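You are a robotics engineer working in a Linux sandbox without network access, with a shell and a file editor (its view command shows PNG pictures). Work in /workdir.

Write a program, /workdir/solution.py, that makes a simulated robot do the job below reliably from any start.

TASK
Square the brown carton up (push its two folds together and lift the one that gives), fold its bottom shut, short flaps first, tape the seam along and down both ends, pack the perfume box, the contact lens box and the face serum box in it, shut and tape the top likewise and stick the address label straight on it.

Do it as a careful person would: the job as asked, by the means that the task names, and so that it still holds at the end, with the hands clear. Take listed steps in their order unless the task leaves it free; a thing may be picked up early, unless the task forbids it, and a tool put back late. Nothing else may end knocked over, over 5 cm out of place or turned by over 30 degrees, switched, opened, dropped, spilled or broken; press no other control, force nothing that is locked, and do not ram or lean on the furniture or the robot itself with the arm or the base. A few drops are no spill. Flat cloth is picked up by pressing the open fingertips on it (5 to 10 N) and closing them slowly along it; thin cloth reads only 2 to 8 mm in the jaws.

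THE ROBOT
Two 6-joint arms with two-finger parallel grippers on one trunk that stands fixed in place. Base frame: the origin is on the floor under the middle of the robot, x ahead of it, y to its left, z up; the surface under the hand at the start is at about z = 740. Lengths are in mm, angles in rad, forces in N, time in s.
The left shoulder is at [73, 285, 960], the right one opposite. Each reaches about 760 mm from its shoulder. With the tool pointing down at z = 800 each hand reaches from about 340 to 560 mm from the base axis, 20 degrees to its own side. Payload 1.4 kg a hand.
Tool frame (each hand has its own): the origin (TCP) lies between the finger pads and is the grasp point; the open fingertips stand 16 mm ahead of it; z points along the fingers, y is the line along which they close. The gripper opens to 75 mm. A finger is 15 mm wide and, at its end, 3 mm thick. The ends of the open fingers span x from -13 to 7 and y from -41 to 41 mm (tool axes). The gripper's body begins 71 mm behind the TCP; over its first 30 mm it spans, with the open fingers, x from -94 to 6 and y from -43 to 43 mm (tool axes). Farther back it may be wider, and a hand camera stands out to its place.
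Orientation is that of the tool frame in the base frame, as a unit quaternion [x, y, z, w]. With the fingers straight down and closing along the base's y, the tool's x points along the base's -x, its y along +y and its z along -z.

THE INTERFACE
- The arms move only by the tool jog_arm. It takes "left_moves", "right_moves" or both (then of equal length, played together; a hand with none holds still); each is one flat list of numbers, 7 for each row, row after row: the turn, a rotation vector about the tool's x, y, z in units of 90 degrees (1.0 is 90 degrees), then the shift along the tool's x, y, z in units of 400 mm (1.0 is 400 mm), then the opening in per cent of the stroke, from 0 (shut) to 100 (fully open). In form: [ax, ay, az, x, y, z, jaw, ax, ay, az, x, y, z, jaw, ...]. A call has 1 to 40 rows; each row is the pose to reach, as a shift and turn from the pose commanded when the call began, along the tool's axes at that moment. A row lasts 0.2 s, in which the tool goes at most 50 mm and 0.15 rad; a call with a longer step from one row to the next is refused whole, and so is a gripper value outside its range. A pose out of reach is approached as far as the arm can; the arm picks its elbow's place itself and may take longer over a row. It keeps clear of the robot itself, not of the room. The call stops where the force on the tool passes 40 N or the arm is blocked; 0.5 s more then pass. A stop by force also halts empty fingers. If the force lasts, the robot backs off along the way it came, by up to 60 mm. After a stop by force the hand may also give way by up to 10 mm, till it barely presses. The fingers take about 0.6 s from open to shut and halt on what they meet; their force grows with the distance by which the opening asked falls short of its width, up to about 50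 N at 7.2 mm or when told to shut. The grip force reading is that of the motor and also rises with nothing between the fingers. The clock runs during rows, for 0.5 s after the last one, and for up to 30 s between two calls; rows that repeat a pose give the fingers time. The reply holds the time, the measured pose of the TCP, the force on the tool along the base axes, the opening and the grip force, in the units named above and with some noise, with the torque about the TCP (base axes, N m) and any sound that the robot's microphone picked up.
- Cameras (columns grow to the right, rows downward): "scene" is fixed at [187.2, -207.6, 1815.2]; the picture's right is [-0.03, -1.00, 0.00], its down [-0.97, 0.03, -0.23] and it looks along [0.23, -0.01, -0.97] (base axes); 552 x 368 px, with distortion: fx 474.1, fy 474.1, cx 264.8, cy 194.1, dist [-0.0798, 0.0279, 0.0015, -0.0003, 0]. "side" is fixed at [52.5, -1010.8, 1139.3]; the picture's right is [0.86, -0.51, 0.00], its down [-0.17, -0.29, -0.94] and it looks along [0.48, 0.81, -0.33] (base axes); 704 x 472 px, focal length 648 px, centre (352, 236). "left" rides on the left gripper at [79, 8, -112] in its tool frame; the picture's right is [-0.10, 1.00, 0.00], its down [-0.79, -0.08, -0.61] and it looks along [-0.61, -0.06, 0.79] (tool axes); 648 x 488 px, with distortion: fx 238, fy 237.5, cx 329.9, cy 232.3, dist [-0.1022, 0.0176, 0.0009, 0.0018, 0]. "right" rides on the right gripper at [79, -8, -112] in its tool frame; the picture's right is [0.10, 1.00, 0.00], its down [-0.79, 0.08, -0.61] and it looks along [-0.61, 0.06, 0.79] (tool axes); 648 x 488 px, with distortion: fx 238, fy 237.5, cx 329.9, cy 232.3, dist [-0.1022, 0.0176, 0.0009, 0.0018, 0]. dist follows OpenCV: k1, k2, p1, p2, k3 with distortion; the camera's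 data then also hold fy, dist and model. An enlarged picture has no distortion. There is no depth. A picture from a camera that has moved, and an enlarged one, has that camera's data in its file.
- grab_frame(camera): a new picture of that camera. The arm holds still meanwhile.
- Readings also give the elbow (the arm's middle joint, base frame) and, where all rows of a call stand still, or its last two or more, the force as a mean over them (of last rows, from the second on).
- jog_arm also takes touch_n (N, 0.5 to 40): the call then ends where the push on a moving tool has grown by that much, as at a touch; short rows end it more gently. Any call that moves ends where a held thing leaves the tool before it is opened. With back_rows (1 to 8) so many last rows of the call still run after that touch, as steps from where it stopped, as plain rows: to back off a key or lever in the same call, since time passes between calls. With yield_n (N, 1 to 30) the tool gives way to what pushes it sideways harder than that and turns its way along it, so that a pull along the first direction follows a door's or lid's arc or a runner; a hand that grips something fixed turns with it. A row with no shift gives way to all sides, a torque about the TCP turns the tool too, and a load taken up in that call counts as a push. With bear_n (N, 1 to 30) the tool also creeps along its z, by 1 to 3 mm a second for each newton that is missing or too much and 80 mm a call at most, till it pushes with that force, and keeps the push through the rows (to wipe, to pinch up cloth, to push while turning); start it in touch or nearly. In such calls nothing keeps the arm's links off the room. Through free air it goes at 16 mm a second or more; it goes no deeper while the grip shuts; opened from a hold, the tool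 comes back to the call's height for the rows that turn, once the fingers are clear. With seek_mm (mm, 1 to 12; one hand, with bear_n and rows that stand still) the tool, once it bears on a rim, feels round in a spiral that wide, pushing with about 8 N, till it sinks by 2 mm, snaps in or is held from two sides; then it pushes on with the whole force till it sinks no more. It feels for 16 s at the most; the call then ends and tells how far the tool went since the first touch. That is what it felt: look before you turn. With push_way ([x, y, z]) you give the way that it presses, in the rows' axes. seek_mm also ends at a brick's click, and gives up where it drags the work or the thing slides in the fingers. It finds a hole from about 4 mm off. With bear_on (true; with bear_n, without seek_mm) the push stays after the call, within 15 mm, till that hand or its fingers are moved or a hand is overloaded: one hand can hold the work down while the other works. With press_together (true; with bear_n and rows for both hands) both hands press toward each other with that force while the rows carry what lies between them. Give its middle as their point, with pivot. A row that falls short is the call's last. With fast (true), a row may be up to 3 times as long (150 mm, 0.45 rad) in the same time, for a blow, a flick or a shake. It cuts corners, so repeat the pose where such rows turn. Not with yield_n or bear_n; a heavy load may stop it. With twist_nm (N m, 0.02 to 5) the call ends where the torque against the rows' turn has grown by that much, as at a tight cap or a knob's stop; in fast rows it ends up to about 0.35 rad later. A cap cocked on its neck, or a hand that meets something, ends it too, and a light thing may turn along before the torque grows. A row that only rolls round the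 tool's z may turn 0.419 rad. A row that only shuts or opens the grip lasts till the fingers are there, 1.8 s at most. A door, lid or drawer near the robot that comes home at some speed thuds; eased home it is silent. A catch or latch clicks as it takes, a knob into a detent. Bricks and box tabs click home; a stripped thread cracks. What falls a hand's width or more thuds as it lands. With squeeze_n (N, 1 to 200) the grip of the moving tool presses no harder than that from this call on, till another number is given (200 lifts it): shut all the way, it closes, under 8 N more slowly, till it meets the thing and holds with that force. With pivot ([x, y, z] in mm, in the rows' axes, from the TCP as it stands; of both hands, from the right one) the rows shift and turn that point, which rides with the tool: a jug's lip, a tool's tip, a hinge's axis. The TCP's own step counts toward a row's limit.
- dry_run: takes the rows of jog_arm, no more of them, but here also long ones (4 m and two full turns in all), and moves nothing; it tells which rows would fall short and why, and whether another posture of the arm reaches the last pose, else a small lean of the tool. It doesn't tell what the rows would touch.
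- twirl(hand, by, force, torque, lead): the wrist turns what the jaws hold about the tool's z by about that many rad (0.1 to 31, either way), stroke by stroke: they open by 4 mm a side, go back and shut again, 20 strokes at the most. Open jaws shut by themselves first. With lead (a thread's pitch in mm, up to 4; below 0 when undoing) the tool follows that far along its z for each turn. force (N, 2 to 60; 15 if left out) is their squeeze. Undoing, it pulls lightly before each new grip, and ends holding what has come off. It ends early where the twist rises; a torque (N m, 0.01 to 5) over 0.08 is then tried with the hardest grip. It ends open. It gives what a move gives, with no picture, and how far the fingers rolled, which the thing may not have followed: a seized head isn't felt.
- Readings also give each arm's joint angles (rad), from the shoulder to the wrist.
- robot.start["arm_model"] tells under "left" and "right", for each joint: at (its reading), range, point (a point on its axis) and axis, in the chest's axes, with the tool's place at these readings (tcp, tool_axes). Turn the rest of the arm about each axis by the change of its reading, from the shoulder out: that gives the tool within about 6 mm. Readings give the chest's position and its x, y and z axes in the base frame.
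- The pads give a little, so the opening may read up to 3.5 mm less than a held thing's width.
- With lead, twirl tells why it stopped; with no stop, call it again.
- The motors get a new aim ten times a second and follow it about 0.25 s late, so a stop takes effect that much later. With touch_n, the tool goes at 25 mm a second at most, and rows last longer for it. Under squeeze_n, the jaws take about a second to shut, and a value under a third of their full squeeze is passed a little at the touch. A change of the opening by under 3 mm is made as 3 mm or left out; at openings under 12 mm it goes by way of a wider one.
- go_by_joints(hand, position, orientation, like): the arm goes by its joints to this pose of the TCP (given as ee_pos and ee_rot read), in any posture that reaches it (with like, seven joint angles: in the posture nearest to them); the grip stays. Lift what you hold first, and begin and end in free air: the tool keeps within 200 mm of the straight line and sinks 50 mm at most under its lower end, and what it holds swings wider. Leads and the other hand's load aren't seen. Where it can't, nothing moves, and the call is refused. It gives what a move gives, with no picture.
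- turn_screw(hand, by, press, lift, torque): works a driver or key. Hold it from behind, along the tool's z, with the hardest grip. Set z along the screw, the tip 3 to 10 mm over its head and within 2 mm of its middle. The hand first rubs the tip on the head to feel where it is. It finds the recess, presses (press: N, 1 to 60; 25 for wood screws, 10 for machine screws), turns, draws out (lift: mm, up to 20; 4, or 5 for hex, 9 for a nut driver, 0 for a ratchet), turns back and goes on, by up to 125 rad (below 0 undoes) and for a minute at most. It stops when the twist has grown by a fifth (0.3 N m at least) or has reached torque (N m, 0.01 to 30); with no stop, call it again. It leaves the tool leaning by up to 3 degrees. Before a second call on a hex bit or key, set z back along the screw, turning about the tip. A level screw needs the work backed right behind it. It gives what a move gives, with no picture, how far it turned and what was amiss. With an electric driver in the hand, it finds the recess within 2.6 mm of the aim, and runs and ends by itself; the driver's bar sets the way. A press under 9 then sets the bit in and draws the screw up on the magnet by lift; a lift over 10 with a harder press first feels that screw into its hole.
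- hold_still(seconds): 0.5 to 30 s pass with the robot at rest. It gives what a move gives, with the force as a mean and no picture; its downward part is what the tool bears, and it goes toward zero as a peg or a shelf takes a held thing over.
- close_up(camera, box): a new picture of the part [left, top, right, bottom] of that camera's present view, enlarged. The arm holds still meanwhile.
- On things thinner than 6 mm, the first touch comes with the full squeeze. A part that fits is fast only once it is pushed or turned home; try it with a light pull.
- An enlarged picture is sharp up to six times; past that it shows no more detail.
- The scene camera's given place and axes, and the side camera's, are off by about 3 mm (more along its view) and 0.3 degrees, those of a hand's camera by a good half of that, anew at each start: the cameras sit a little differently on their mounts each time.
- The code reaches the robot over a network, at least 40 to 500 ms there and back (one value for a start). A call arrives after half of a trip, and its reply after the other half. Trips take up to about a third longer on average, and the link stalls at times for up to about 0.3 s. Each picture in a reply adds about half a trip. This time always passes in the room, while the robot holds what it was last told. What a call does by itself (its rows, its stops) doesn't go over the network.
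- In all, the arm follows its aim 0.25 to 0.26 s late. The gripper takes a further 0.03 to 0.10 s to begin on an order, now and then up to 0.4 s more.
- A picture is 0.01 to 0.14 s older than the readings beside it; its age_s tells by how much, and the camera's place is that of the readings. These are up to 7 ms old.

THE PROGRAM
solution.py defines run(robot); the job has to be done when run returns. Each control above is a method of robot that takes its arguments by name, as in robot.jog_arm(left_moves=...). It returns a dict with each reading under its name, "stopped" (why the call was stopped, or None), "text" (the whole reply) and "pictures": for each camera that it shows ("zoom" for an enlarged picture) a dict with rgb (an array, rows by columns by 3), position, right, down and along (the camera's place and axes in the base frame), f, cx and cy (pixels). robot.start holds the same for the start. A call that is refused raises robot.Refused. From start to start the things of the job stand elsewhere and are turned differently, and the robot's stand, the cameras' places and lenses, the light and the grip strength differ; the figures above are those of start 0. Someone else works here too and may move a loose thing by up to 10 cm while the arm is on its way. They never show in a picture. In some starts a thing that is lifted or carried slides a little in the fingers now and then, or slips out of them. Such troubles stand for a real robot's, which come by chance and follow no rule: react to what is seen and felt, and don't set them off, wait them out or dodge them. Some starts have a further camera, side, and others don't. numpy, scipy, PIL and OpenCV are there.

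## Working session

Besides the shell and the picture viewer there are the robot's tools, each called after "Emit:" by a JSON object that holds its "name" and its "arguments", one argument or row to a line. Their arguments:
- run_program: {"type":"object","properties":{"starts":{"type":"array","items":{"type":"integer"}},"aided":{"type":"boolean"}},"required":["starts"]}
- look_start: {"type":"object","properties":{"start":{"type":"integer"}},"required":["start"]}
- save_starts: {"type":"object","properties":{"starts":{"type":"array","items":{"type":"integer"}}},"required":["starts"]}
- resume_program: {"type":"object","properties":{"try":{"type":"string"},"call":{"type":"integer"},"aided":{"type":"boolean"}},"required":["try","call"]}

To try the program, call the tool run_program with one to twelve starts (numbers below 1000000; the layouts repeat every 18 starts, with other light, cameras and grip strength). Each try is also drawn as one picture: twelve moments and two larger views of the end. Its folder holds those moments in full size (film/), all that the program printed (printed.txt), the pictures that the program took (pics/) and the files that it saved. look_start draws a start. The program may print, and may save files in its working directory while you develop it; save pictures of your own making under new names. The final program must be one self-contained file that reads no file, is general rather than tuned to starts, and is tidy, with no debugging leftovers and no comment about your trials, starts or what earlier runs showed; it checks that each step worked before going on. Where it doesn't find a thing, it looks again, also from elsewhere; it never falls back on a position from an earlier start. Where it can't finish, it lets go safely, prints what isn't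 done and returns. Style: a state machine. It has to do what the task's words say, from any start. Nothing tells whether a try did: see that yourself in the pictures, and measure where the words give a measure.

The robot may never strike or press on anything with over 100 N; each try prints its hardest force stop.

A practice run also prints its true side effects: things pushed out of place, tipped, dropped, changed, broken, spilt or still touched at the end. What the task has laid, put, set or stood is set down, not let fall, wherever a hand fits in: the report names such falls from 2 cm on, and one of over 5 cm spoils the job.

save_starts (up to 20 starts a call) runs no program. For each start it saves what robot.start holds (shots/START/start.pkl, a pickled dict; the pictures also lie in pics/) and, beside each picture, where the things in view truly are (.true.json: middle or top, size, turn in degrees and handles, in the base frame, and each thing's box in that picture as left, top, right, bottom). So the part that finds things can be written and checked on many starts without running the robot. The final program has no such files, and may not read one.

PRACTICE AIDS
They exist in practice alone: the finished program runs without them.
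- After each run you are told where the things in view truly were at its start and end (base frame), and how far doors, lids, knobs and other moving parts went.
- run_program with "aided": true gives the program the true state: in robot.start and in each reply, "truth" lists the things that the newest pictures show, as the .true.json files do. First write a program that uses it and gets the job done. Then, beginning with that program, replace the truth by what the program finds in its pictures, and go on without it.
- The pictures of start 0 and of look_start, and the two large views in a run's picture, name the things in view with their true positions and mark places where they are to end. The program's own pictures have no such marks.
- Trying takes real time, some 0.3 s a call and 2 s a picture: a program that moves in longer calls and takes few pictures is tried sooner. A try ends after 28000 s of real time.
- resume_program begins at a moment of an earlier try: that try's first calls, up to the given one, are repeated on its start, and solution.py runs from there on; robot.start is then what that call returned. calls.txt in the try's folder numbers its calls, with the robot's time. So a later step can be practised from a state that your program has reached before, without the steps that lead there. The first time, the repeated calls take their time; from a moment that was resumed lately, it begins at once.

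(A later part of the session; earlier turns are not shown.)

```bash
cd /workdir; cat dev/body.py; cat dev/arms.py
```

```text
# ---------------------------------------------------------------- shapes and clearance

TABLE = 740.0
TIP = vec(0, 0, 16)
# Balls (x, y, z, radius) in the tool frame; a finger's y counts from its inner face.
FINGER = np.array([
    (3, 1.5, 14, 2), (-6, 1.5, 14, 2), (2, 3, 0, 4), (-10, 3, 4, 3), (-21, 3, -2, 3), (0, 6, -15, 6), (-17, 5, -16, 6),
    (-34, 4, -16, 4), (-2, 9, -32, 8), (-22, 8, -33, 9), (-48, 5, -31, 5), (-3, 17, -50, 9), (-25, 12, -50, 11),
    (-48, 8, -49, 9), (-66, 5, -43, 6), (-82, 4, -50, 6), (-98, 3, -53, 6)], float)
PALM = np.array(
    [(x, y, -74, 13) for x in (-6, -31, -57, -83) for y in (-31, 0, 31)]
    + [(-44, 0, z, 31) for z in (-95, -118, -142, -166)] + [(-84, 0, -96, 16)]
    + [(x, 0, -122, 8) for x in (-5, 15, 35, 55)] + [(85, 0, -120, 23)], float)


def hand_balls(gap):
    one = FINGER + vec(0, gap / 2, 0, 0)
    return np.vstack([one, one * vec(1, -1, 1, 1), PALM])


def arm_balls(hand, q):
    _, p, axes = chain(hand, q)
    away = SIDE[hand] * axes[4]
    balls = [np.r_[p[4] + 46 * away, 34], np.r_[(p[3] + p[4]) / 2 + 30 * away, 32], np.r_[p[3], 42]]
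    balls += [np.r_[p[2] + s * (p[3] - p[2]), 42] for s in (0, 0.2, 0.4, 0.6, 0.8)]
    return np.array(balls)


def balls_at(hand, T, gap, load=None):
    """The balls of hand, load and arm with the tool at T, in the base frame."""
    b = hand_balls(gap) if load is None else np.vstack([hand_balls(gap), load])
    return np.vstack([np.column_stack([apply(T, b[:, :3]), b[:, 3]]), arm_balls(hand, solve(hand, T)[0])])


def box_distance(T, half, balls):
    d = np.abs((balls[:, :3] - T[:3, 3]) @ T[:3, :3]) - half
    return np.linalg.norm(np.maximum(d, 0), axis=1) + np.minimum(d.max(1), 0) - balls[:, 3]


def clearance(balls, boxes):
    return min([box_distance(T, half, balls).min() for T, half in boxes], default=999.0)


def ball_clearance(a, b):
    return (np.linalg.norm(a[:, None, :3] - b[None, :, :3], axis=2) - a[:, None, 3] - b[None, :, 3]).min()


def own_clearance(hand, T, balls):
    """How far the hand and wrist stay from their own upper arm."""
    _, p, _ = chain(hand, solve(hand, T)[0])
    return ball_clearance(balls[:-5], np.array([np.r_[p[1] + s * (p[2] - p[1]), 36] for s in (0, 0.2, 0.4, 0.6)]))


def block(x, y, yaw, size, foot=TABLE):
    """An upright box as (pose of its middle, half sizes)."""
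    return pose(rot(Z, yaw), (x, y, foot + size[2] / 2)), np.array(size, float) / 2

# ---------------------------------------------------------------- moving the arms

HANDS = (LEFT, RIGHT)
OTHER = {LEFT: RIGHT, RIGHT: LEFT}
STROKE = 75.0
STIFFNESS = vec(370, 370, 280, 20, 16, 15) * 1000
BODY = [block(30, 0, 0, (260, 850, 125))] + [block(*MOUNT[h][:2], 0, (104, 92, 250)) for h in HANDS]
BERTH = [block(30, 0, 0, (294, 880, 138))] + BODY[1:]
TOP = pose(np.eye(3), (900, 0, TABLE - 50)), vec(780, 1500, 50)


class Trouble(Exception):
    """A step can't go on as planned."""


class Spent(Trouble):
    """A step has failed too often."""


def down(yaw=0.0, pitch=0.0, roll=0.0):
    """Tool axes pointing down, turned by yaw; the fingers lean outward by pitch and to the left by roll (degrees)."""
    return rot(Z, yaw * DEG) @ rot(Y, -pitch * DEG) @ rot(X, roll * DEG) @ np.diag([-1.0, 1, -1])


PARK = {LEFT: pose(down(72), (160, 600, 975)), RIGHT: pose(down(-72), (160, -600, 975))}


def placed(R, point, on_tool=TIP):
    """The tool pose with axes R that puts a point of the tool at a given place."""
    return pose(R, np.asarray(point, float) - R @ np.asarray(on_tool, float))


class Arms:
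    """Both arms, in true poses: what the motors read is corrected by each arm's joint offsets and shift."""

    def __init__(self, robot):
        self.robot, self.reading = robot, robot.start
        self.fix = {h: np.zeros(9) for h in HANDS}
        self.sent = {h: self.raw(h) for h in HANDS}
        self.jaw = {h: 100.0 for h in HANDS}
        self.load = {h: None for h in HANDS}
        self.random = np.random.default_rng(0)
        self.heard = ""
        self.adrift = set()
        self.guard = None

    def raw(self, hand):
        return pose(Rot.from_quat(self.reading[hand + "_ee_rot"]).as_matrix(), self.reading[hand + "_ee_pos"])

    def joints(self, hand):
        return np.delete(np.array(self.reading[hand + "_joint angles"], float), 2)

    def true(self, hand, T, fix=None):
        fix = self.fix[hand] if fix is None else fix
        return shifted(chain(hand, solve(hand, T)[0] + fix[:6])[0], fix[6:])

    def solve(self, hand, T):
        """The motors' angles for a true pose, and their distance from the joints' ends."""
        q, margin = solve(hand, shifted(T, -self.fix[hand][6:]))
        own = q - self.fix[hand][:6]
        return own, min(margin, np.min(own - Q_LOW), np.min(Q_HIGH - own))

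    def forward(self, hand, q):
        return shifted(chain(hand, q + self.fix[hand][:6])[0], self.fix[hand][6:])

    def at(self, hand):
        return self.true(hand, self.raw(hand))

    def aim(self, hand):
        return self.true(hand, self.sent[hand])

    def miss(self, hand, T=None):
        """How far the fingertips are from where they are aimed, or from where they would be with the tool at T."""
        return apply(self.at(hand), TIP) - apply(self.aim(hand) if T is None else T, TIP)

    def gap(self, hand):
        return float(self.reading[hand + "_finger_gap"])

    def force(self, hand):
        return np.array(self.reading.get(hand + "_mean force", self.reading[hand + "_wrist_force"]), float)

    def balls(self, hand, T=None, gap=None):
        T = self.at(hand) if T is None else T
        return balls_at(hand, T, self.gap(hand) if gap is None else gap, self.load[hand])

    def rest(self, seconds=0.5):
        self.reading = self.robot.hold_still(seconds=seconds)

    def play(self, paths, jaws=None, **options):
        """Plays true poses as rows. Returns why it was stopped, or None."""
        self.jaw.update(jaws or {})
        count = max(map(len, paths.values()))
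        raws = {}
        for hand, path in paths.items():
            solved = [self.solve(hand, T) for T in path]
            if min(margin for _, margin in solved) < 0:
                raise Trouble(f"the {hand} hand can't reach that far")
            raws[hand] = [chain(hand, q)[0] for q, _ in solved]
            raws[hand] += raws[hand][-1:] * (count - len(path))
        for first in range(0, count, 40):
            rows = {}
            for hand, path in raws.items():
                steps = [inv(self.sent[hand]) @ T for T in path[first:first + 40]]
                rows[hand + "_moves"] = [float(v) for D in steps
                                         for v in (*rotvec(D[:3, :3]) / (np.pi / 2), *D[:3, 3] / 400, self.jaw[hand])]
            self.reading = self.robot.jog_arm(**rows, **options)
            self.heard += "".join(line for line in self.reading["text"].split("\n") if "heard" in line)
            self.sent.update({hand: path[:first + 40][-1] for hand, path in raws.items()})
            if self.reading["stopped"]:
                self.sent = {h: self.raw(h) for h in HANDS}
                return self.reading["stopped"]
            if "out of reach" in self.reading["text"]:
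                self.adrift.update(raws)
                lost = [h for h in raws if apart(self.sent[h], self.raw(h))[0] > 20]
                self.sent.update({h: self.raw(h) for h in lost})
                if lost:
                    raise Trouble("an arm fell short of its way")
        return None

    def regain(self, hand):
        """After a row that fell short the robot's aim isn't known; in free air this gives it a known one."""
        if hand in self.adrift:
            T = self.sent[hand]
            self.reading = self.robot.go_by_joints(
                hand=hand, position=T[:3, 3].tolist(), orientation=Rot.from_matrix(T[:3, :3]).as_quat().tolist(),
                like=list(self.reading[hand + "_joint angles"]))
            self.adrift.discard(hand)

    def follow(self, ways, speed=150.0, spin=0.5, jaws=None, **options):
        """Takes each hand from its aim through its poses, all in step, setting off and arriving gently."""
        count = max(map(len, ways.values()))
        ways = {h: [self.aim(h)] + list(w) + list(w[-1:]) * (count - len(w)) for h, w in ways.items()}
        times = [0.0]
        for i in range(count):
            need = 1e-4
            for hand, way in ways.items():
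                far, turn = apart(way[i], way[i + 1])
                swing = np.abs(self.solve(hand, way[i])[0] - self.solve(hand, way[i + 1])[0]).max()
                need = max(need, far / min(speed, 220), turn / min(spin, 0.65), swing / 0.8)
            times.append(times[-1] + need)
        rows = int(np.ceil(times[-1] / 0.2)) + (1 if times[-1] > 0.4 else 0)
        pace = np.ones(rows)
        pace[[0, -1]] = 0.5
        moments = np.interp(np.cumsum(pace) / pace.sum() * times[-1], times, np.arange(count + 1))
        legs = np.minimum(moments.astype(int), count - 1)
        paths = {h: [blend(w[i], w[i + 1], m - i) for i, m in zip(legs, moments)] for h, w in ways.items()}
        return self.play(paths, jaws, **options)

    def move(self, hand, *way, **options):
        return self.follow({hand: way}, **options)

    def shift(self, hand, by, **options):
        return self.move(hand, shifted(self.aim(hand), np.asarray(by, float)), **options)

    def back_off(self, hand, way=None):
        """Draws the hand back from where it stands, as far as it can: along its fingers unless a way is given, else upward."""
        T = self.at(hand)
        room = min(self.own_room(hand, T, self.balls(hand, T)), 10) - 1

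        def free(P):
            return self.solve(hand, P)[1] > 0.01 and self.own_room(hand, P, self.balls(hand, P)) > room

        ways = (-T[:3, 2] if way is None else way, unit(Z - T[:3, 2]), Z)
        stops = max((list(takewhile(free, [shifted(T, d * w) for d in (0, 15, 30, 45, 60)])) for w in ways), key=len)
        if apart(T, PARK[hand])[0] > 60:
            self.move(hand, self.aim(hand), *stops, speed=60)

    def grip(self, hand, opening, **options):
        """Opens or shuts the fingers to so many mm."""
        return self.play({hand: [self.aim(hand)]}, {hand: float(np.clip(opening / STROKE * 100, 0, 100))}, **options)

    def settle(self, goals, within=0.6, tries=3):
        """Trims the aims till the hands are read at their goals."""
        for _ in range(tries):
            off = {h: T for h, T in goals.items()
                   if apart(T, self.at(h))[0] > within or apart(T, self.at(h))[1] > within / 100}
            if not off:
                return
            self.follow({h: [T @ inv(self.at(h)) @ self.aim(h)] for h, T in off.items()})

    def levers(self, hand, T, on_tool):
        """Joint torques (N mm) for each newton along the base axes at a point of the tool."""
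        _, points, axes = chain(hand, self.solve(hand, T)[0] + self.fix[hand][:6])
        return np.cross(axes, apply(T, on_tool) - self.fix[hand][6:] - points)

    def exerting(self, hand, T, *pushes):
        """The aim at which the soft arm stands at T while it exerts these (point of the tool, force)."""
        torque = sum(self.levers(hand, T, point) @ force for point, force in pushes)
        return self.forward(hand, self.solve(hand, T)[0] + torque / STIFFNESS)

    def felt(self, hand, on_tool, *known):
        """The force that the tool exerts at a point, besides the known ones, judged by how the joints give way."""
        T = self.at(hand)
        give = self.solve(hand, self.aim(hand))[0] - self.solve(hand, T)[0]
        give -= sum(self.levers(hand, T, point) @ force for point, force in known) / STIFFNESS
        return np.linalg.lstsq(self.levers(hand, T, on_tool) / STIFFNESS[:, None], give, rcond=None)[0]

    def press_through(self, ways, speed=50.0):
        """Leads loaded hands through poses, adding to each pose what the arm has given way so far."""
        for goals in zip(*ways.values()):
            aims = {}
            for hand, T in zip(ways, goals):
                give = self.solve(hand, self.aim(hand))[0] - self.solve(hand, self.at(hand))[0]
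                aims[hand] = [self.forward(hand, self.solve(hand, T)[0] + give)]
            stopped = self.follow(aims, speed)
            if stopped:
                return stopped
        return None

    def own_room(self, hand, T, balls):
        """How far the balls stay from their own upper arm, and from the berth that the motors keep round the trunk."""
        read = chain(hand, self.solve(hand, T)[0])[0] @ inv(T)
        return min(clearance(np.column_stack([apply(read, balls[:, :3]), balls[:, 3]]), BERTH), own_clearance(hand, T, balls))

    def room(self, hand, T, boxes, others, gap=None):
        """How far hand, load and arm stay from the boxes, the table, the trunk and the other arm's balls."""
        balls = self.balls(hand, T, gap)
        return min(clearance(balls, boxes + [TOP]), ball_clearance(balls, others) - 10, self.own_room(hand, T, balls))

    def route(self, hand, goal, boxes, keep=20.0):
        """Poses that lead the hand by its joints to the goal, clear of everything."""
        others = self.balls(OTHER[hand])
        start = self.aim(hand)
        (first, _), (last, margin) = self.solve(hand, start), self.solve(hand, goal)
        if margin < 0:
            raise Trouble(f"the {hand} hand can't reach that far")
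        ends = [(T, self.room(hand, T, boxes, others)) for T in (start, goal)]
        if ends[1][1] < 0:
            raise Trouble(f"no room for the {hand} hand there")

        def poses(a, b):
            n = int(np.abs(b - a).max() / 0.05) + 1
            return [self.forward(hand, a + (b - a) * (i + 1) / n) for i in range(n)]

        def clear(a, b):
            way = poses(a, b)
            for T in way[len(way) // 2::2] + way[::2]:
                need = min([keep] + [room - 2 + 0.15 * apart(T, end)[0] for end, room in ends])
                if self.room(hand, T, boxes, others) < need:
                    return False
            return True

        def lifted(T, q):
            ups = [self.solve(hand, shifted(T, dz * Z + dx * X)) for dz in (60, 130, 210, 300) for dx in (0, -60)]
            return [q] + [up for up, margin in ups if margin > 0.02 and clear(q, up)]

        def length(stops):
            return sum(np.abs(b - a).max() for a, b in zip(stops[:-1], stops[1:]))

        def joined(stops):
            return [T for a, b in zip(stops[:-1], stops[1:]) for T in poses(a, b)]

        if clear(first, last):
            return poses(first, last)
        outs, ins = lifted(start, first), lifted(goal, last)
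        for stops in sorted(([first, a, b, last] for a in outs for b in ins), key=length):
            if clear(stops[1], stops[2]):
                return joined(stops)
        for attempt in range(150):
            a, b = outs[self.random.integers(len(outs))], ins[self.random.integers(len(ins))]
            via = np.clip((a + b) / 2 + self.random.normal(0, 0.25 + attempt / 200, 6), Q_LOW + 0.15, Q_HIGH - 0.15)
            same = np.abs(self.solve(hand, self.forward(hand, via))[0] - via).max() < 1e-3
            way = joined([first, a, via, b, last]) if same and clear(a, via) and clear(via, b) else None
            if way and min(self.solve(hand, T)[1] for T in way) > 0:
                return way
        raise Trouble(f"no clear way for the {hand} hand")

    def travel(self, hand, goal, boxes, keep=20.0, guarded=True):
        """Takes the hand to a pose, and lets the guard see whether the work is still where it was."""
        stopped = self.follow({hand: self.route(hand, goal, boxes, keep)}, 220, 0.65)
        if stopped:
            raise Trouble(f"the {hand} hand was stopped on its way: {stopped}")
        if guarded and self.guard:
            self.guard()
```

```bash
cd /workdir; cat dev/job.py
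```

```text
# ---------------------------------------------------------------- the job

# Where the carton may stand for each kind of work, as (x, y, yaw), the likelier places first.
FLAT_PLACES = choices((380, 350, 410, 320, 440), (-183, -210, -155, -240, -125, -275), (8, 0, 16))
SHORT_PLACES = choices((380, 360, 400, 340, 420, 320), (-140, -120, -160, -100, -185), (-8, -13, -3, 4))
LONG_PLACES = choices((380, 400, 360, 420, 340), (-200, -170, -230, -260, -290), (-8, -2, -13, 5))
TAPING_PLACES = choices((385, 365, 405, 345, 425, 445, 325, 465), (-140, -170, -110, -200, -80, -235), (43, 48, 38))
LYING_PLACES = choices((420, 395, 445, 370, 470, 345), (-140, -110, -175, -210, -80, -245), (0, 12, -12, -25))
PACKING_PLACES = choices((370, 350, 390, 330, 410, 310), (-80, -55, -110, -30), (-30, -38, -22, -46))
LABEL_PLACES = choices((380, 350, 410, 320), (-150, -260, 20, -300), (28, 15, 5, 42, -10))
LOOKOUTS = ((LEFT, (380, 170)), (RIGHT, (420, -450)), (RIGHT, (400, -180)), (LEFT, (400, -20)))
WORK_LEFT, GUN_LEFT, TRIES = 90.0, -475.0, 5


def best(candidates, spare, enough=2.0):
    """The first candidate with enough room, else the one with most, and that room. The demand eases as the search goes on."""
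    top = None, -np.inf
    for n, candidate in enumerate(candidates):
        value = spare(candidate)
        if value > top[1]:
            top = candidate, value
        if top[1] >= enough - min(0.08 * n, 4):
            break
    return top


def least(*spares):
    """The least of some rooms, which are worked out only as long as there is hope."""
    value = np.inf
    for spare in spares:
        value = min(value, spare())
        if value < -8:
            break
    return value


def near(K):
    """Places round the one that the carton has."""
    return choices(K.middle[0] + vec(0, -20, 20, -40, 40), K.middle[1] + vec(0, 30, -30, 60), K.yaw + vec(0, -10, 10, -20))


class Job:
    """The state machine. Each state looks at the work, does one step if that is needed, and returns the next state."""

    def __init__(self, robot):
        self.robot, self.arms = robot, Arms(robot)
        self.eyes = Eyes(robot, self.arms)
        self.K = self.G = self.L = self.edges = None
        self.beyond = [block(900, -210, 0, (500, 540, 400))]
        self.uncalibrated, self.goods, self.inside, self.taped, self.gun_places = list(HANDS), {}, [], [], []
        self.grip = self.good_held = self.label_held = None
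        self.labelled, self.tidied, self.counts = False, False, Counter()

    def run(self):
        state = self.find_flat
        while state:
            try:
                state = state()
            except (Trouble, self.robot.Refused) as trouble:
                state = self.recover(state, trouble)
        print(f"Not done: {self.undone()}." if self.undone() else "The carton is packed, taped and labelled.")

    def attempt(self, what, tries=TRIES):
        self.counts[what] += 1
        if self.counts[what] > tries:
            raise Spent(f"I didn't manage to {what}")

    # -------- knowing where things are

    def around(self, *but):
        """What hands and carton keep clear of."""
        if self.edges is None:
            return self.beyond + [block(500, 0, 0, (700, 1600, 80))]
        things = dict(self.goods, gun=gun_box(self.G), feeder=feeder_box(self.L), label=(self.L, vec(*LABEL_HALF, 3)))
        return self.beyond + [box for name, box in things.items() if name not in but]

    def everything(self, *but):
        return self.around(*but) + (self.K.panels() if self.K else [])

    def park(self):
        """Takes both hands out of the scene camera's way, the one with the shorter way first if it can."""
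        arms, away = self.arms, [h for h in HANDS if apart(self.arms.aim(h), PARK[h])[0] > 30]
        away.sort(key=lambda h: apart(arms.aim(h), PARK[h])[0])
        for hand in away[:-1]:
            with suppress(Trouble):
                arms.travel(hand, PARK[hand], self.everything(), guarded=False)
                away.remove(hand)
        for hand in away[::-1]:
            arms.travel(hand, PARK[hand], self.everything(), guarded=False)
        for hand in HANDS:
            arms.regain(hand)

    def views(self):
        """Pictures to search in: the scene camera's, then the hand cameras' from several places."""
        self.park()
        yield self.eyes.look("scene")
        for hand, (x, y) in LOOKOUTS:
            with suppress(Trouble):
                self.eyes.go_looking(hand, vec(x, y, TABLE), -Z, (330, 280), self.everything())
                view = self.eyes.look(hand)
                self.park()
                yield view

    def find(self, what, guess):
        for view in self.views():
            found = guess(view)
            if found is not None:
                return found
        raise Trouble(f"I can't find the {what}")

    def see_flat(self):
        C = self.find("flat carton", guess_flat)
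        C, share = fit_flat(self.eyes.zoom(apply(C, (75, 0, 10)), 190), C)
        if share < 0.4:
            raise Trouble("the flat carton's edges aren't clear")
        self.K = opened(C)
        note("flat", C[:2, 3], self.K.yaw, share)

    def see_gun(self):
        G = self.find("tape gun", guess_gun)
        fitted, share = fit_gun(self.eyes.zoom(apply(G, (0, 0, 30)), 160), G)
        self.G = fitted if share > 0.3 else G

    def see_label(self):
        L = self.find("address label", guess_label)
        fitted, share = fit_fed_label(self.eyes.zoom(L[:3, 3], 90), L)
        self.L = fitted if share > 0.4 else L

    def see_good(self, name):
        box = self.find(name, lambda view: guess_good(view, name))
        fitted, share = fit_good(self.eyes.zoom(box[0][:3, 3], 90), name, box)
        self.goods[name] = fitted if share > 0.4 else box

    def see(self, skew=0, flaps=0):
        """Finds the opened carton again; its skew and its upper flaps may be off by about so many degrees."""
        self.park()
        K = self.K
        for wide in (False, False, True, False, True):
            sight = self.eyes.sight(K.middle + 30 * Z)
            before, starts = K, rough_cartons(sight, self.K) if wide else [K]
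            fits = [fit_carton(sight, M, (15, 15, 6, skew, *(flaps * (M.flaps[M.upper] < 80 * DEG) * (not M.lying)))) for M in starts]
            K = max(fits, key=lambda fit: fit[1])[0]
            note("seen", describe(K), sight.agreement(K))
            if sight.agreement(K) > 0.7 and apart(K.T, before.T)[0] < 40:
                self.K = K
                return sight
        raise Trouble("I can't make out how the carton stands")

    def guard(self):
        if displaced(self.eyes.sight(self.K.middle + 30 * Z), self.K):
            raise Trouble("the carton has been moved")

    # -------- choosing and reaching places

    def stands(self, K):
        """Whether the carton is well on the table and clear of the other things."""
        overhang = 60 if K.lying else 25 if K.upper == LID or abs(K.yaw) > 30 else -8
        front = min(T[0, 3] - np.abs(T[0, :3]) @ half for T, half in K.panels())
        return front + overhang > self.edges[0] and carton_room(K, self.around()) > 10

    def place(self, K, places, *spares, enough=2.0):
        """The carton at the place that has most room by all these measures, and that room."""
        candidates = (N for N in (K.moved(*place) for place in places) if self.stands(N))
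        N, room = best(candidates, lambda N: least(*[partial(spare, N) for spare in spares]), enough)
        note("place", N and describe(N), room)
        if N is None:
            raise Trouble("no room for the carton")
        return N, room

    def bring(self, places, spare):
        """Moves the standing carton to one of the places, unless it has room enough where it is."""
        arms, boxes = self.arms, self.around()
        if spare(self.K) >= 0:
            return
        by_flap = not self.inside and self.K.flaps[self.K.upper][self.K.facing(-self.K.far)] < 20 * DEG
        way_spare, move = (flap_spare, carry_by_flap) if by_flap else (carry_spare, carry)
        goal, room = self.place(self.K, places, spare, lambda N: way_spare(arms, N, N, boxes))
        for _ in range(4):
            if spare(self.K) >= min(room, 0) - 2:
                return
            K = self.K
            stages = [K.moved(*(K.middle + s * (goal.middle - K.middle))[:2], K.yaw + t * (goal.yaw - K.yaw))
                      for s, t in ((1, 1), (1, 0.5), (0.5, 0.5), (1, 0), (0, 0.5))]
            N, _ = best(stages, lambda N: way_spare(arms, K, N, boxes), 0)
            move(arms, K, N, boxes)
            self.K = N
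            self.see(10 * (not self.taped), 8)
        raise Trouble("the carton didn't get to its place")

    def stand(self, places, spare):
        """Stands the lying carton up: at one of the places if a hand can take it there, else about where it lies."""
        arms, K, boxes = self.arms, self.K, self.around()
        reach = partial(flap_spare, arms, K, boxes=boxes)
        N, _ = self.place(tumbled(K), places, reach, spare)
        if reach(N) < -2:
            N, _ = self.place(tumbled(K), near(K), reach)
        carry_by_flap(arms, K, N, boxes)
        self.K = N
        self.see(10 * (not self.taped), 10)

    def ready_gun(self):
        """Turns the gun so that it can be taken for taping, and moves it out of the carton's way."""
        arms = self.arms
        for _ in range(3):
            G, boxes = self.G, self.everything("gun")
            if gun_spare(arms, G, boxes) >= 0 and G[1, 3] < GUN_LEFT + 15:
                return
            moves = choices((0, -25, -50, 25, -80), (0, -25, -50, 30, 60, 100), (0, 10, 18, 26, 34, 42, 50))
            goals = [slid(G, (dx, min(0, GUN_LEFT - G[1, 3]) + dy, turn * DEG + 1e-9)) for dx, dy, turn in moves]
            goal, room = best((M for M in goals if M[0, 3] > self.edges[0] + 80), lambda M: least(
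                lambda: gun_spare(arms, M, boxes) - 4,
                lambda: min(clearance(carried(inv(blend(G, M, s)), GUN_BALLS), boxes) for s in (0.5, 1)) - 6,
                lambda: shove_posture(arms, G, M, boxes).spare - 2))
            note("gun goal", difference(G, goal)[2] / DEG, goal[:2, 3] - G[:2, 3], room)
            self.shove(goal)
        raise Trouble("the tape gun didn't come to lie well")

    def shove(self, goal):
        self.gun_places.append(shove_gun(self.arms, self.eyes, self.G, goal, self.everything("gun")))
        self.G = goal
        self.see_gun()

    def put_aside(self, name):
        """Moves a box to a free spot left of the work, where the hand can take it again."""
        arms, (B, half), boxes = self.arms, self.goods[name], self.everything(name)
        self.park()
        view = self.eyes.look("scene")
        bare, along = bare_table(view), np.linspace(-1, 1, 5) * half[0]
        spots = choices((170, 215, 260, 305, 350), (330, 280, 385, 235, 440, 495), (0, 30, -30, 60, 90, -60))
        spots = [block(x, y, (yaw + end) * DEG + 1e-9, 2 * half)[0] for y, x, yaw in spots for end in (0, 180)]

        def spare(S):
            ground = face(S, -half[0] - 8, half[0] + 8, -half[1] - 8, half[1] + 8, -half[2])
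            if ground[:, 1].min() < WORK_LEFT + 20 or np.prod(shows(view, bare, ground)) < 0.9:
                return -np.inf
            return least(lambda: clearance(carried(inv(S), np.array([(x, 0, 0, half[1]) for x in along])), boxes) - 24,
                         lambda: good_posture(arms, [S], half, boxes).spare - 4,
                         lambda: good_posture(arms, [B, S], half, boxes, ANY_GRIP).spare - 1)

        S, room = best(spots, spare)
        if S is None:
            raise Trouble(f"no free spot for the {name}")
        note("aside", name, S[:2, 3], room)
        self.take(name, good_posture(arms, [B, S], half, boxes, ANY_GRIP))
        self.goods[name] = S, half
        self.set_down()

    def take(self, name, posture):
        at = need(posture, f"take the {name}")
        self.good_held = name, at
        self.goods[name] = pick(self.arms, self.eyes, name, self.goods[name], at, self.everything(name))

    def set_down(self):
        name, at = self.good_held
        set_aside(self.arms, at, *self.goods[name], self.everything(name))
        self.good_held = None

    # -------- the states

    def find_flat(self):
        self.attempt("find the carton")
        self.see_flat()
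        far = max(T[0, 3] + np.abs(T[0, :3]) @ half for T, half in self.K.panels())
        self.beyond = [block(max(far + 10, 600) + 250, -210, 0, (500, 540, 400))]
        return self.calibrate

    def calibrate(self):
        """Finds each arm's offsets from its camera's pictures of the flat carton."""
        if not self.uncalibrated:
            return self.survey
        arms, eyes, hand = self.arms, self.eyes, self.uncalibrated[0]
        self.attempt(f"calibrate the {hand} arm", 4)
        C, sights, arms.fix[hand] = flat_frame(self.K), [], np.zeros(9)
        for T in eyes.viewpoints(hand, apply(C, (75, 0, 10)), self.around()):
            with suppress(Trouble):
                arms.travel(hand, T, self.around())
                view = eyes.look(hand)
                seen, share, normal = fit_camera(view, C)
                if share > 0.3:
                    sights.append((view.raw, seen, normal))
                    misfits = eyes.calibrate(hand, sights)
        self.see_flat()
        far, turn = apart(C, flat_frame(self.K))
        note("calibrated", hand, len(sights), sights and misfits, far)
        if far < 3 and turn < DEG and len(sights) >= 4 and np.sort(misfits)[3] < 8:
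            self.uncalibrated.remove(hand)
        return self.calibrate

    def survey(self):
        self.attempt("find all things")
        self.see_gun()
        self.see_label()
        for name in GOODS:
            self.see_good(name)
        self.edges = table_edges(self.eyes.look("scene"))
        self.arms.guard = self.guard
        return self.clear_table

    def clear_table(self):
        """Moves the boxes and the gun out of the carton's way."""
        for name, (B, half) in self.goods.items():
            if B[1, 3] - np.abs(B[1, :3]) @ half < WORK_LEFT:
                self.attempt(f"move the {name} aside")
                self.put_aside(name)
                self.see_good(name)
                return self.clear_table
        self.ready_gun()
        return self.lay_ready

    def lay_ready(self):
        """Slides the flat carton to where it can be squared and stood up."""
        self.see_flat()
        arms, K, boxes = self.arms, self.K, self.around()

        def standing_spare(N):
            squared = opened(flat_frame(N), 85)
            return flap_spare(arms, squared, tumbled(squared), boxes)

        spares = lambda N: squaring_spare(arms, N, boxes), standing_spare
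        here = least(*[partial(spare, K) for spare in spares])
        if here >= 0 or self.counts["slide the carton"] >= 2 and here >= -4:
            return self.square
        self.attempt("slide the carton")
        N, _ = self.place(K, FLAT_PLACES, *spares, lambda N: sliding_spare(arms, K, N, boxes) + 5, enough=7)
        slide(arms, K, N, boxes)
        self.K = N
        return self.lay_ready

    def square(self):
        self.attempt("square the carton")
        Squarer(self.arms, self.K, self.around()).square()
        self.K = opened(flat_frame(self.K), 85)
        self.see(skew=20)
        return self.stand_up

    def stand_up(self):
        if not self.K.lying:
            return self.fold_shorts
        self.attempt("stand the carton up")
        self.stand(SHORT_PLACES, lambda N: shorts_spare(self.arms, N, self.around()))
        return self.stand_up

    def fold_shorts(self):
        arms, boxes = self.arms, self.around()
        for hand in (RIGHT, LEFT):
            K = self.K
            if K.flaps[K.upper][K.facing(SIDE[hand] * K.left)] < 60 * DEG:
                self.attempt(f"fold the {hand} short flap of the {END_NAMES[K.upper]}", 4)
                self.bring(SHORT_PLACES, lambda N: shorts_spare(arms, N, boxes) + 3)
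                fold_shorts(arms, self.K, hand, boxes)
                self.K.skew = np.pi / 2
                self.see(6 * (not self.taped), 10)
                return self.fold_shorts
        return self.fold_longs

    def fold_longs(self):
        arms, boxes = self.arms, self.around()
        for side, name in ((-1, "near"), (1, "far")):
            K = self.K
            if K.flaps[K.upper][K.facing(side * K.far)] < HALF_SHUT * DEG:
                self.attempt(f"fold the {name} long flap of the {END_NAMES[K.upper]}", 4)
                self.bring(LONG_PLACES, lambda N: longs_spare(arms, N, boxes))
                fold_long(arms, self.K, self.K.facing(side * self.K.far), boxes)
                self.see(4 * (not self.taped), 10)
                return self.fold_longs
        return self.tape

    def tape(self):
        arms, end = self.arms, self.K.upper
        self.attempt(f"tape the {END_NAMES[end]}", 6)
        self.K.flaps[end][::2] = np.minimum(self.K.flaps[end][::2], (GABLE + 10) * DEG)
        self.bring(TAPING_PLACES, lambda N: taping_spare(arms, N, self.around("gun")))
        self.ready_gun()
        self.grip = TAPING_GRIP
        self.G, self.grip = take_gun(arms, self.eyes, self.G, self.everything("gun"))
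        self.gun_places.append(self.G)
        far, turn = apart(self.grip, TAPING_GRIP)
        if far > 9 or turn > 10 * DEG:
            raise Trouble("the tape gun has slid in the fingers")
        self.K.skew = np.pi / 2
        taper = Taper(arms, self.eyes, self.K, self.grip, self.around("gun"))
        try:
            taper.lay()
        finally:
            self.grip = taper.grip
        self.return_gun()
        return self.check_tape

    def return_gun(self):
        put_gun(self.arms, self.eyes, self.G, self.grip, self.everything("gun"))
        self.grip = None

    def check_tape(self):
        self.attempt("see the tape", 12)
        view = self.see().view
        arms, K = self.arms, self.K
        shares = [seam_taped(view, K)]
        for hand in HANDS:
            with suppress(Trouble):
                shares.append(tail_taped(arms, self.eyes, K, hand, self.everything()))
        note("tape", *shares)
        if min(shares) < 0.5:
            print(f"The tape on the {END_NAMES[K.upper]} isn't whole; I lay another strip.")
            return self.tape
        self.taped.append(K.upper)
        return self.turn_over if K.upper == BOTTOM else self.peel_label

    def turn_over(self):
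        """Lays the carton on a long wall, and stands it on its bottom by a lid flap."""
        arms, K, boxes = self.arms, self.K, self.around()
        if K.upper == LID and not K.lying:
            return self.pack
        self.attempt("turn the carton over", 7)
        if K.lying:
            self.stand(PACKING_PLACES, lambda N: packing_spare(arms, N, boxes))
        else:
            N, room = self.place(tumbled(K), LYING_PLACES + near(K), lambda N: carry_spare(arms, K, N, boxes),
                                 lambda N: flap_spare(arms, N, tumbled(N), boxes))
            carry(arms, K, N, boxes)
            self.K = N
            self.see()
        return self.turn_over

    def pack(self):
        arms = self.arms
        name = next((name for name in GOODS if name not in self.inside), None)
        if name is None:
            self.see(flaps=8)
            return self.fold_shorts
        self.attempt(f"pack the {name}")
        self.bring(PACKING_PLACES, lambda N: packing_spare(arms, N, self.around()))
        self.see_good(name)
        B, half = self.goods[name]
        posture = good_posture(arms, [B], half, self.everything(name))
        if posture.spare < 2:
            self.put_aside(name)
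            return self.pack
        self.take(name, posture)
        put_in(arms, self.K, self.goods[name][1], LANES[len(self.inside)], self.around(name))
        self.good_held = None
        self.look_inside()
        return self.pack

    def look_inside(self):
        """Notes the boxes that the left hand's camera sees in the carton."""
        self.arms.grip(LEFT, 48, squeeze_n=200)
        self.arms.travel(LEFT, in_carton(self.K, MIDDLE_LANE, OVER_CARTON), self.everything(), keep=10, guarded=False)
        for name in packed(self.eyes.look(LEFT), self.K):
            if name not in self.inside:
                self.inside.append(name)
                del self.goods[name]
        note("inside", self.inside)

    def peel_label(self):
        arms = self.arms
        self.attempt("peel the label off")
        self.see_label()
        L, boxes = self.L, self.around("feeder", "label")

        def spare(hand, N):
            return labelling_spare(arms, L, N, hand, boxes)

        self.bring(LABEL_PLACES, lambda N: best(HANDS, lambda hand: spare(hand, N))[1])
        hand, _ = best(HANDS, lambda hand: spare(hand, self.K), 0)
        at = need(label_posture(arms, L, self.K, hand, boxes), "take the label")
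        peel(arms, self.eyes, hand, at, L, self.everything("label"))
        self.label_held = hand, at
        return self.stick_label

    def stick_label(self):
        self.attempt("stick the label on", 3)
        hand, at = self.label_held
        lay_label(self.arms, hand, at, self.K, self.around("label"))
        self.label_held = None
        self.see()
        slant = label_slant(self.eyes.zoom(self.K.middle + HALF[1] * Z, 120), self.K, hand)
        note("slant", slant)
        if slant is None:
            return self.peel_label
        self.labelled = slant < 8
        return self.tidy

    def tidy(self):
        """Puts the gun back as it lay, and takes the hands away."""
        self.attempt("put the tape gun back")
        self.see_gun()
        far, turn = apart(self.G, self.gun_places[0])
        if far > 20 or turn > 12 * DEG:
            self.shove(self.gun_places[0])
            return self.tidy
        self.park()
        self.tidied = True
        return None

    # -------- trouble

    def let_go(self):
        """Puts down what the hands hold, but for the label, and draws them back."""
        arms = self.arms
        if self.grip is not None and arms.load[RIGHT] is not None:
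            arms.back_off(LEFT)
            arms.back_off(RIGHT, Z)
            self.return_gun()
        if self.good_held and arms.load[LEFT] is not None and arms.gap(LEFT) > 15:
            self.set_down()
        self.grip = self.good_held = None
        for hand in HANDS:
            if not self.label_held or self.label_held[0] != hand:
                arms.load[hand] = None
                if arms.gap(hand) > 0.6:
                    arms.grip(hand, max(arms.gap(hand) + 12, 30), squeeze_n=200)
                with suppress(Trouble):
                    arms.back_off(hand)
        self.park()

    def recover(self, state, trouble):
        """Lets go, looks at everything anew, and tells which state to go on with."""
        print(f"{state.__name__}: {trouble}")
        note("TROUBLE", state.__name__, trouble)
        for _ in range(3):
            with suppress(Trouble, self.robot.Refused):
                self.let_go()
                if isinstance(trouble, Spent) or self.counts["trouble"] > 20:
                    break
                self.counts["trouble"] += 1
                return self.look_anew(state)
        return None

    def look_anew(self, state):
        if self.edges is None:
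            return self.find_flat
        if state in (self.clear_table, self.lay_ready, self.square):
            state = self.clear_table
            self.see_flat()
        else:
            self.see(8 * (not self.taped), 25)
        if state == self.pack:
            with suppress(Trouble):
                self.look_inside()
        self.see_gun()
        for name in list(self.goods):
            self.see_good(name)
        return state

    def undone(self):
        steps = [("taping the bottom", BOTTOM in self.taped), *[(f"packing the {name}", name in self.inside) for name in GOODS],
                 ("taping the top", LID in self.taped), ("the label", self.labelled), ("putting the tape gun back", self.tidied)]
        return ", ".join(step for step, done in steps if not done)


def run(robot):
    Job(robot).run()
```

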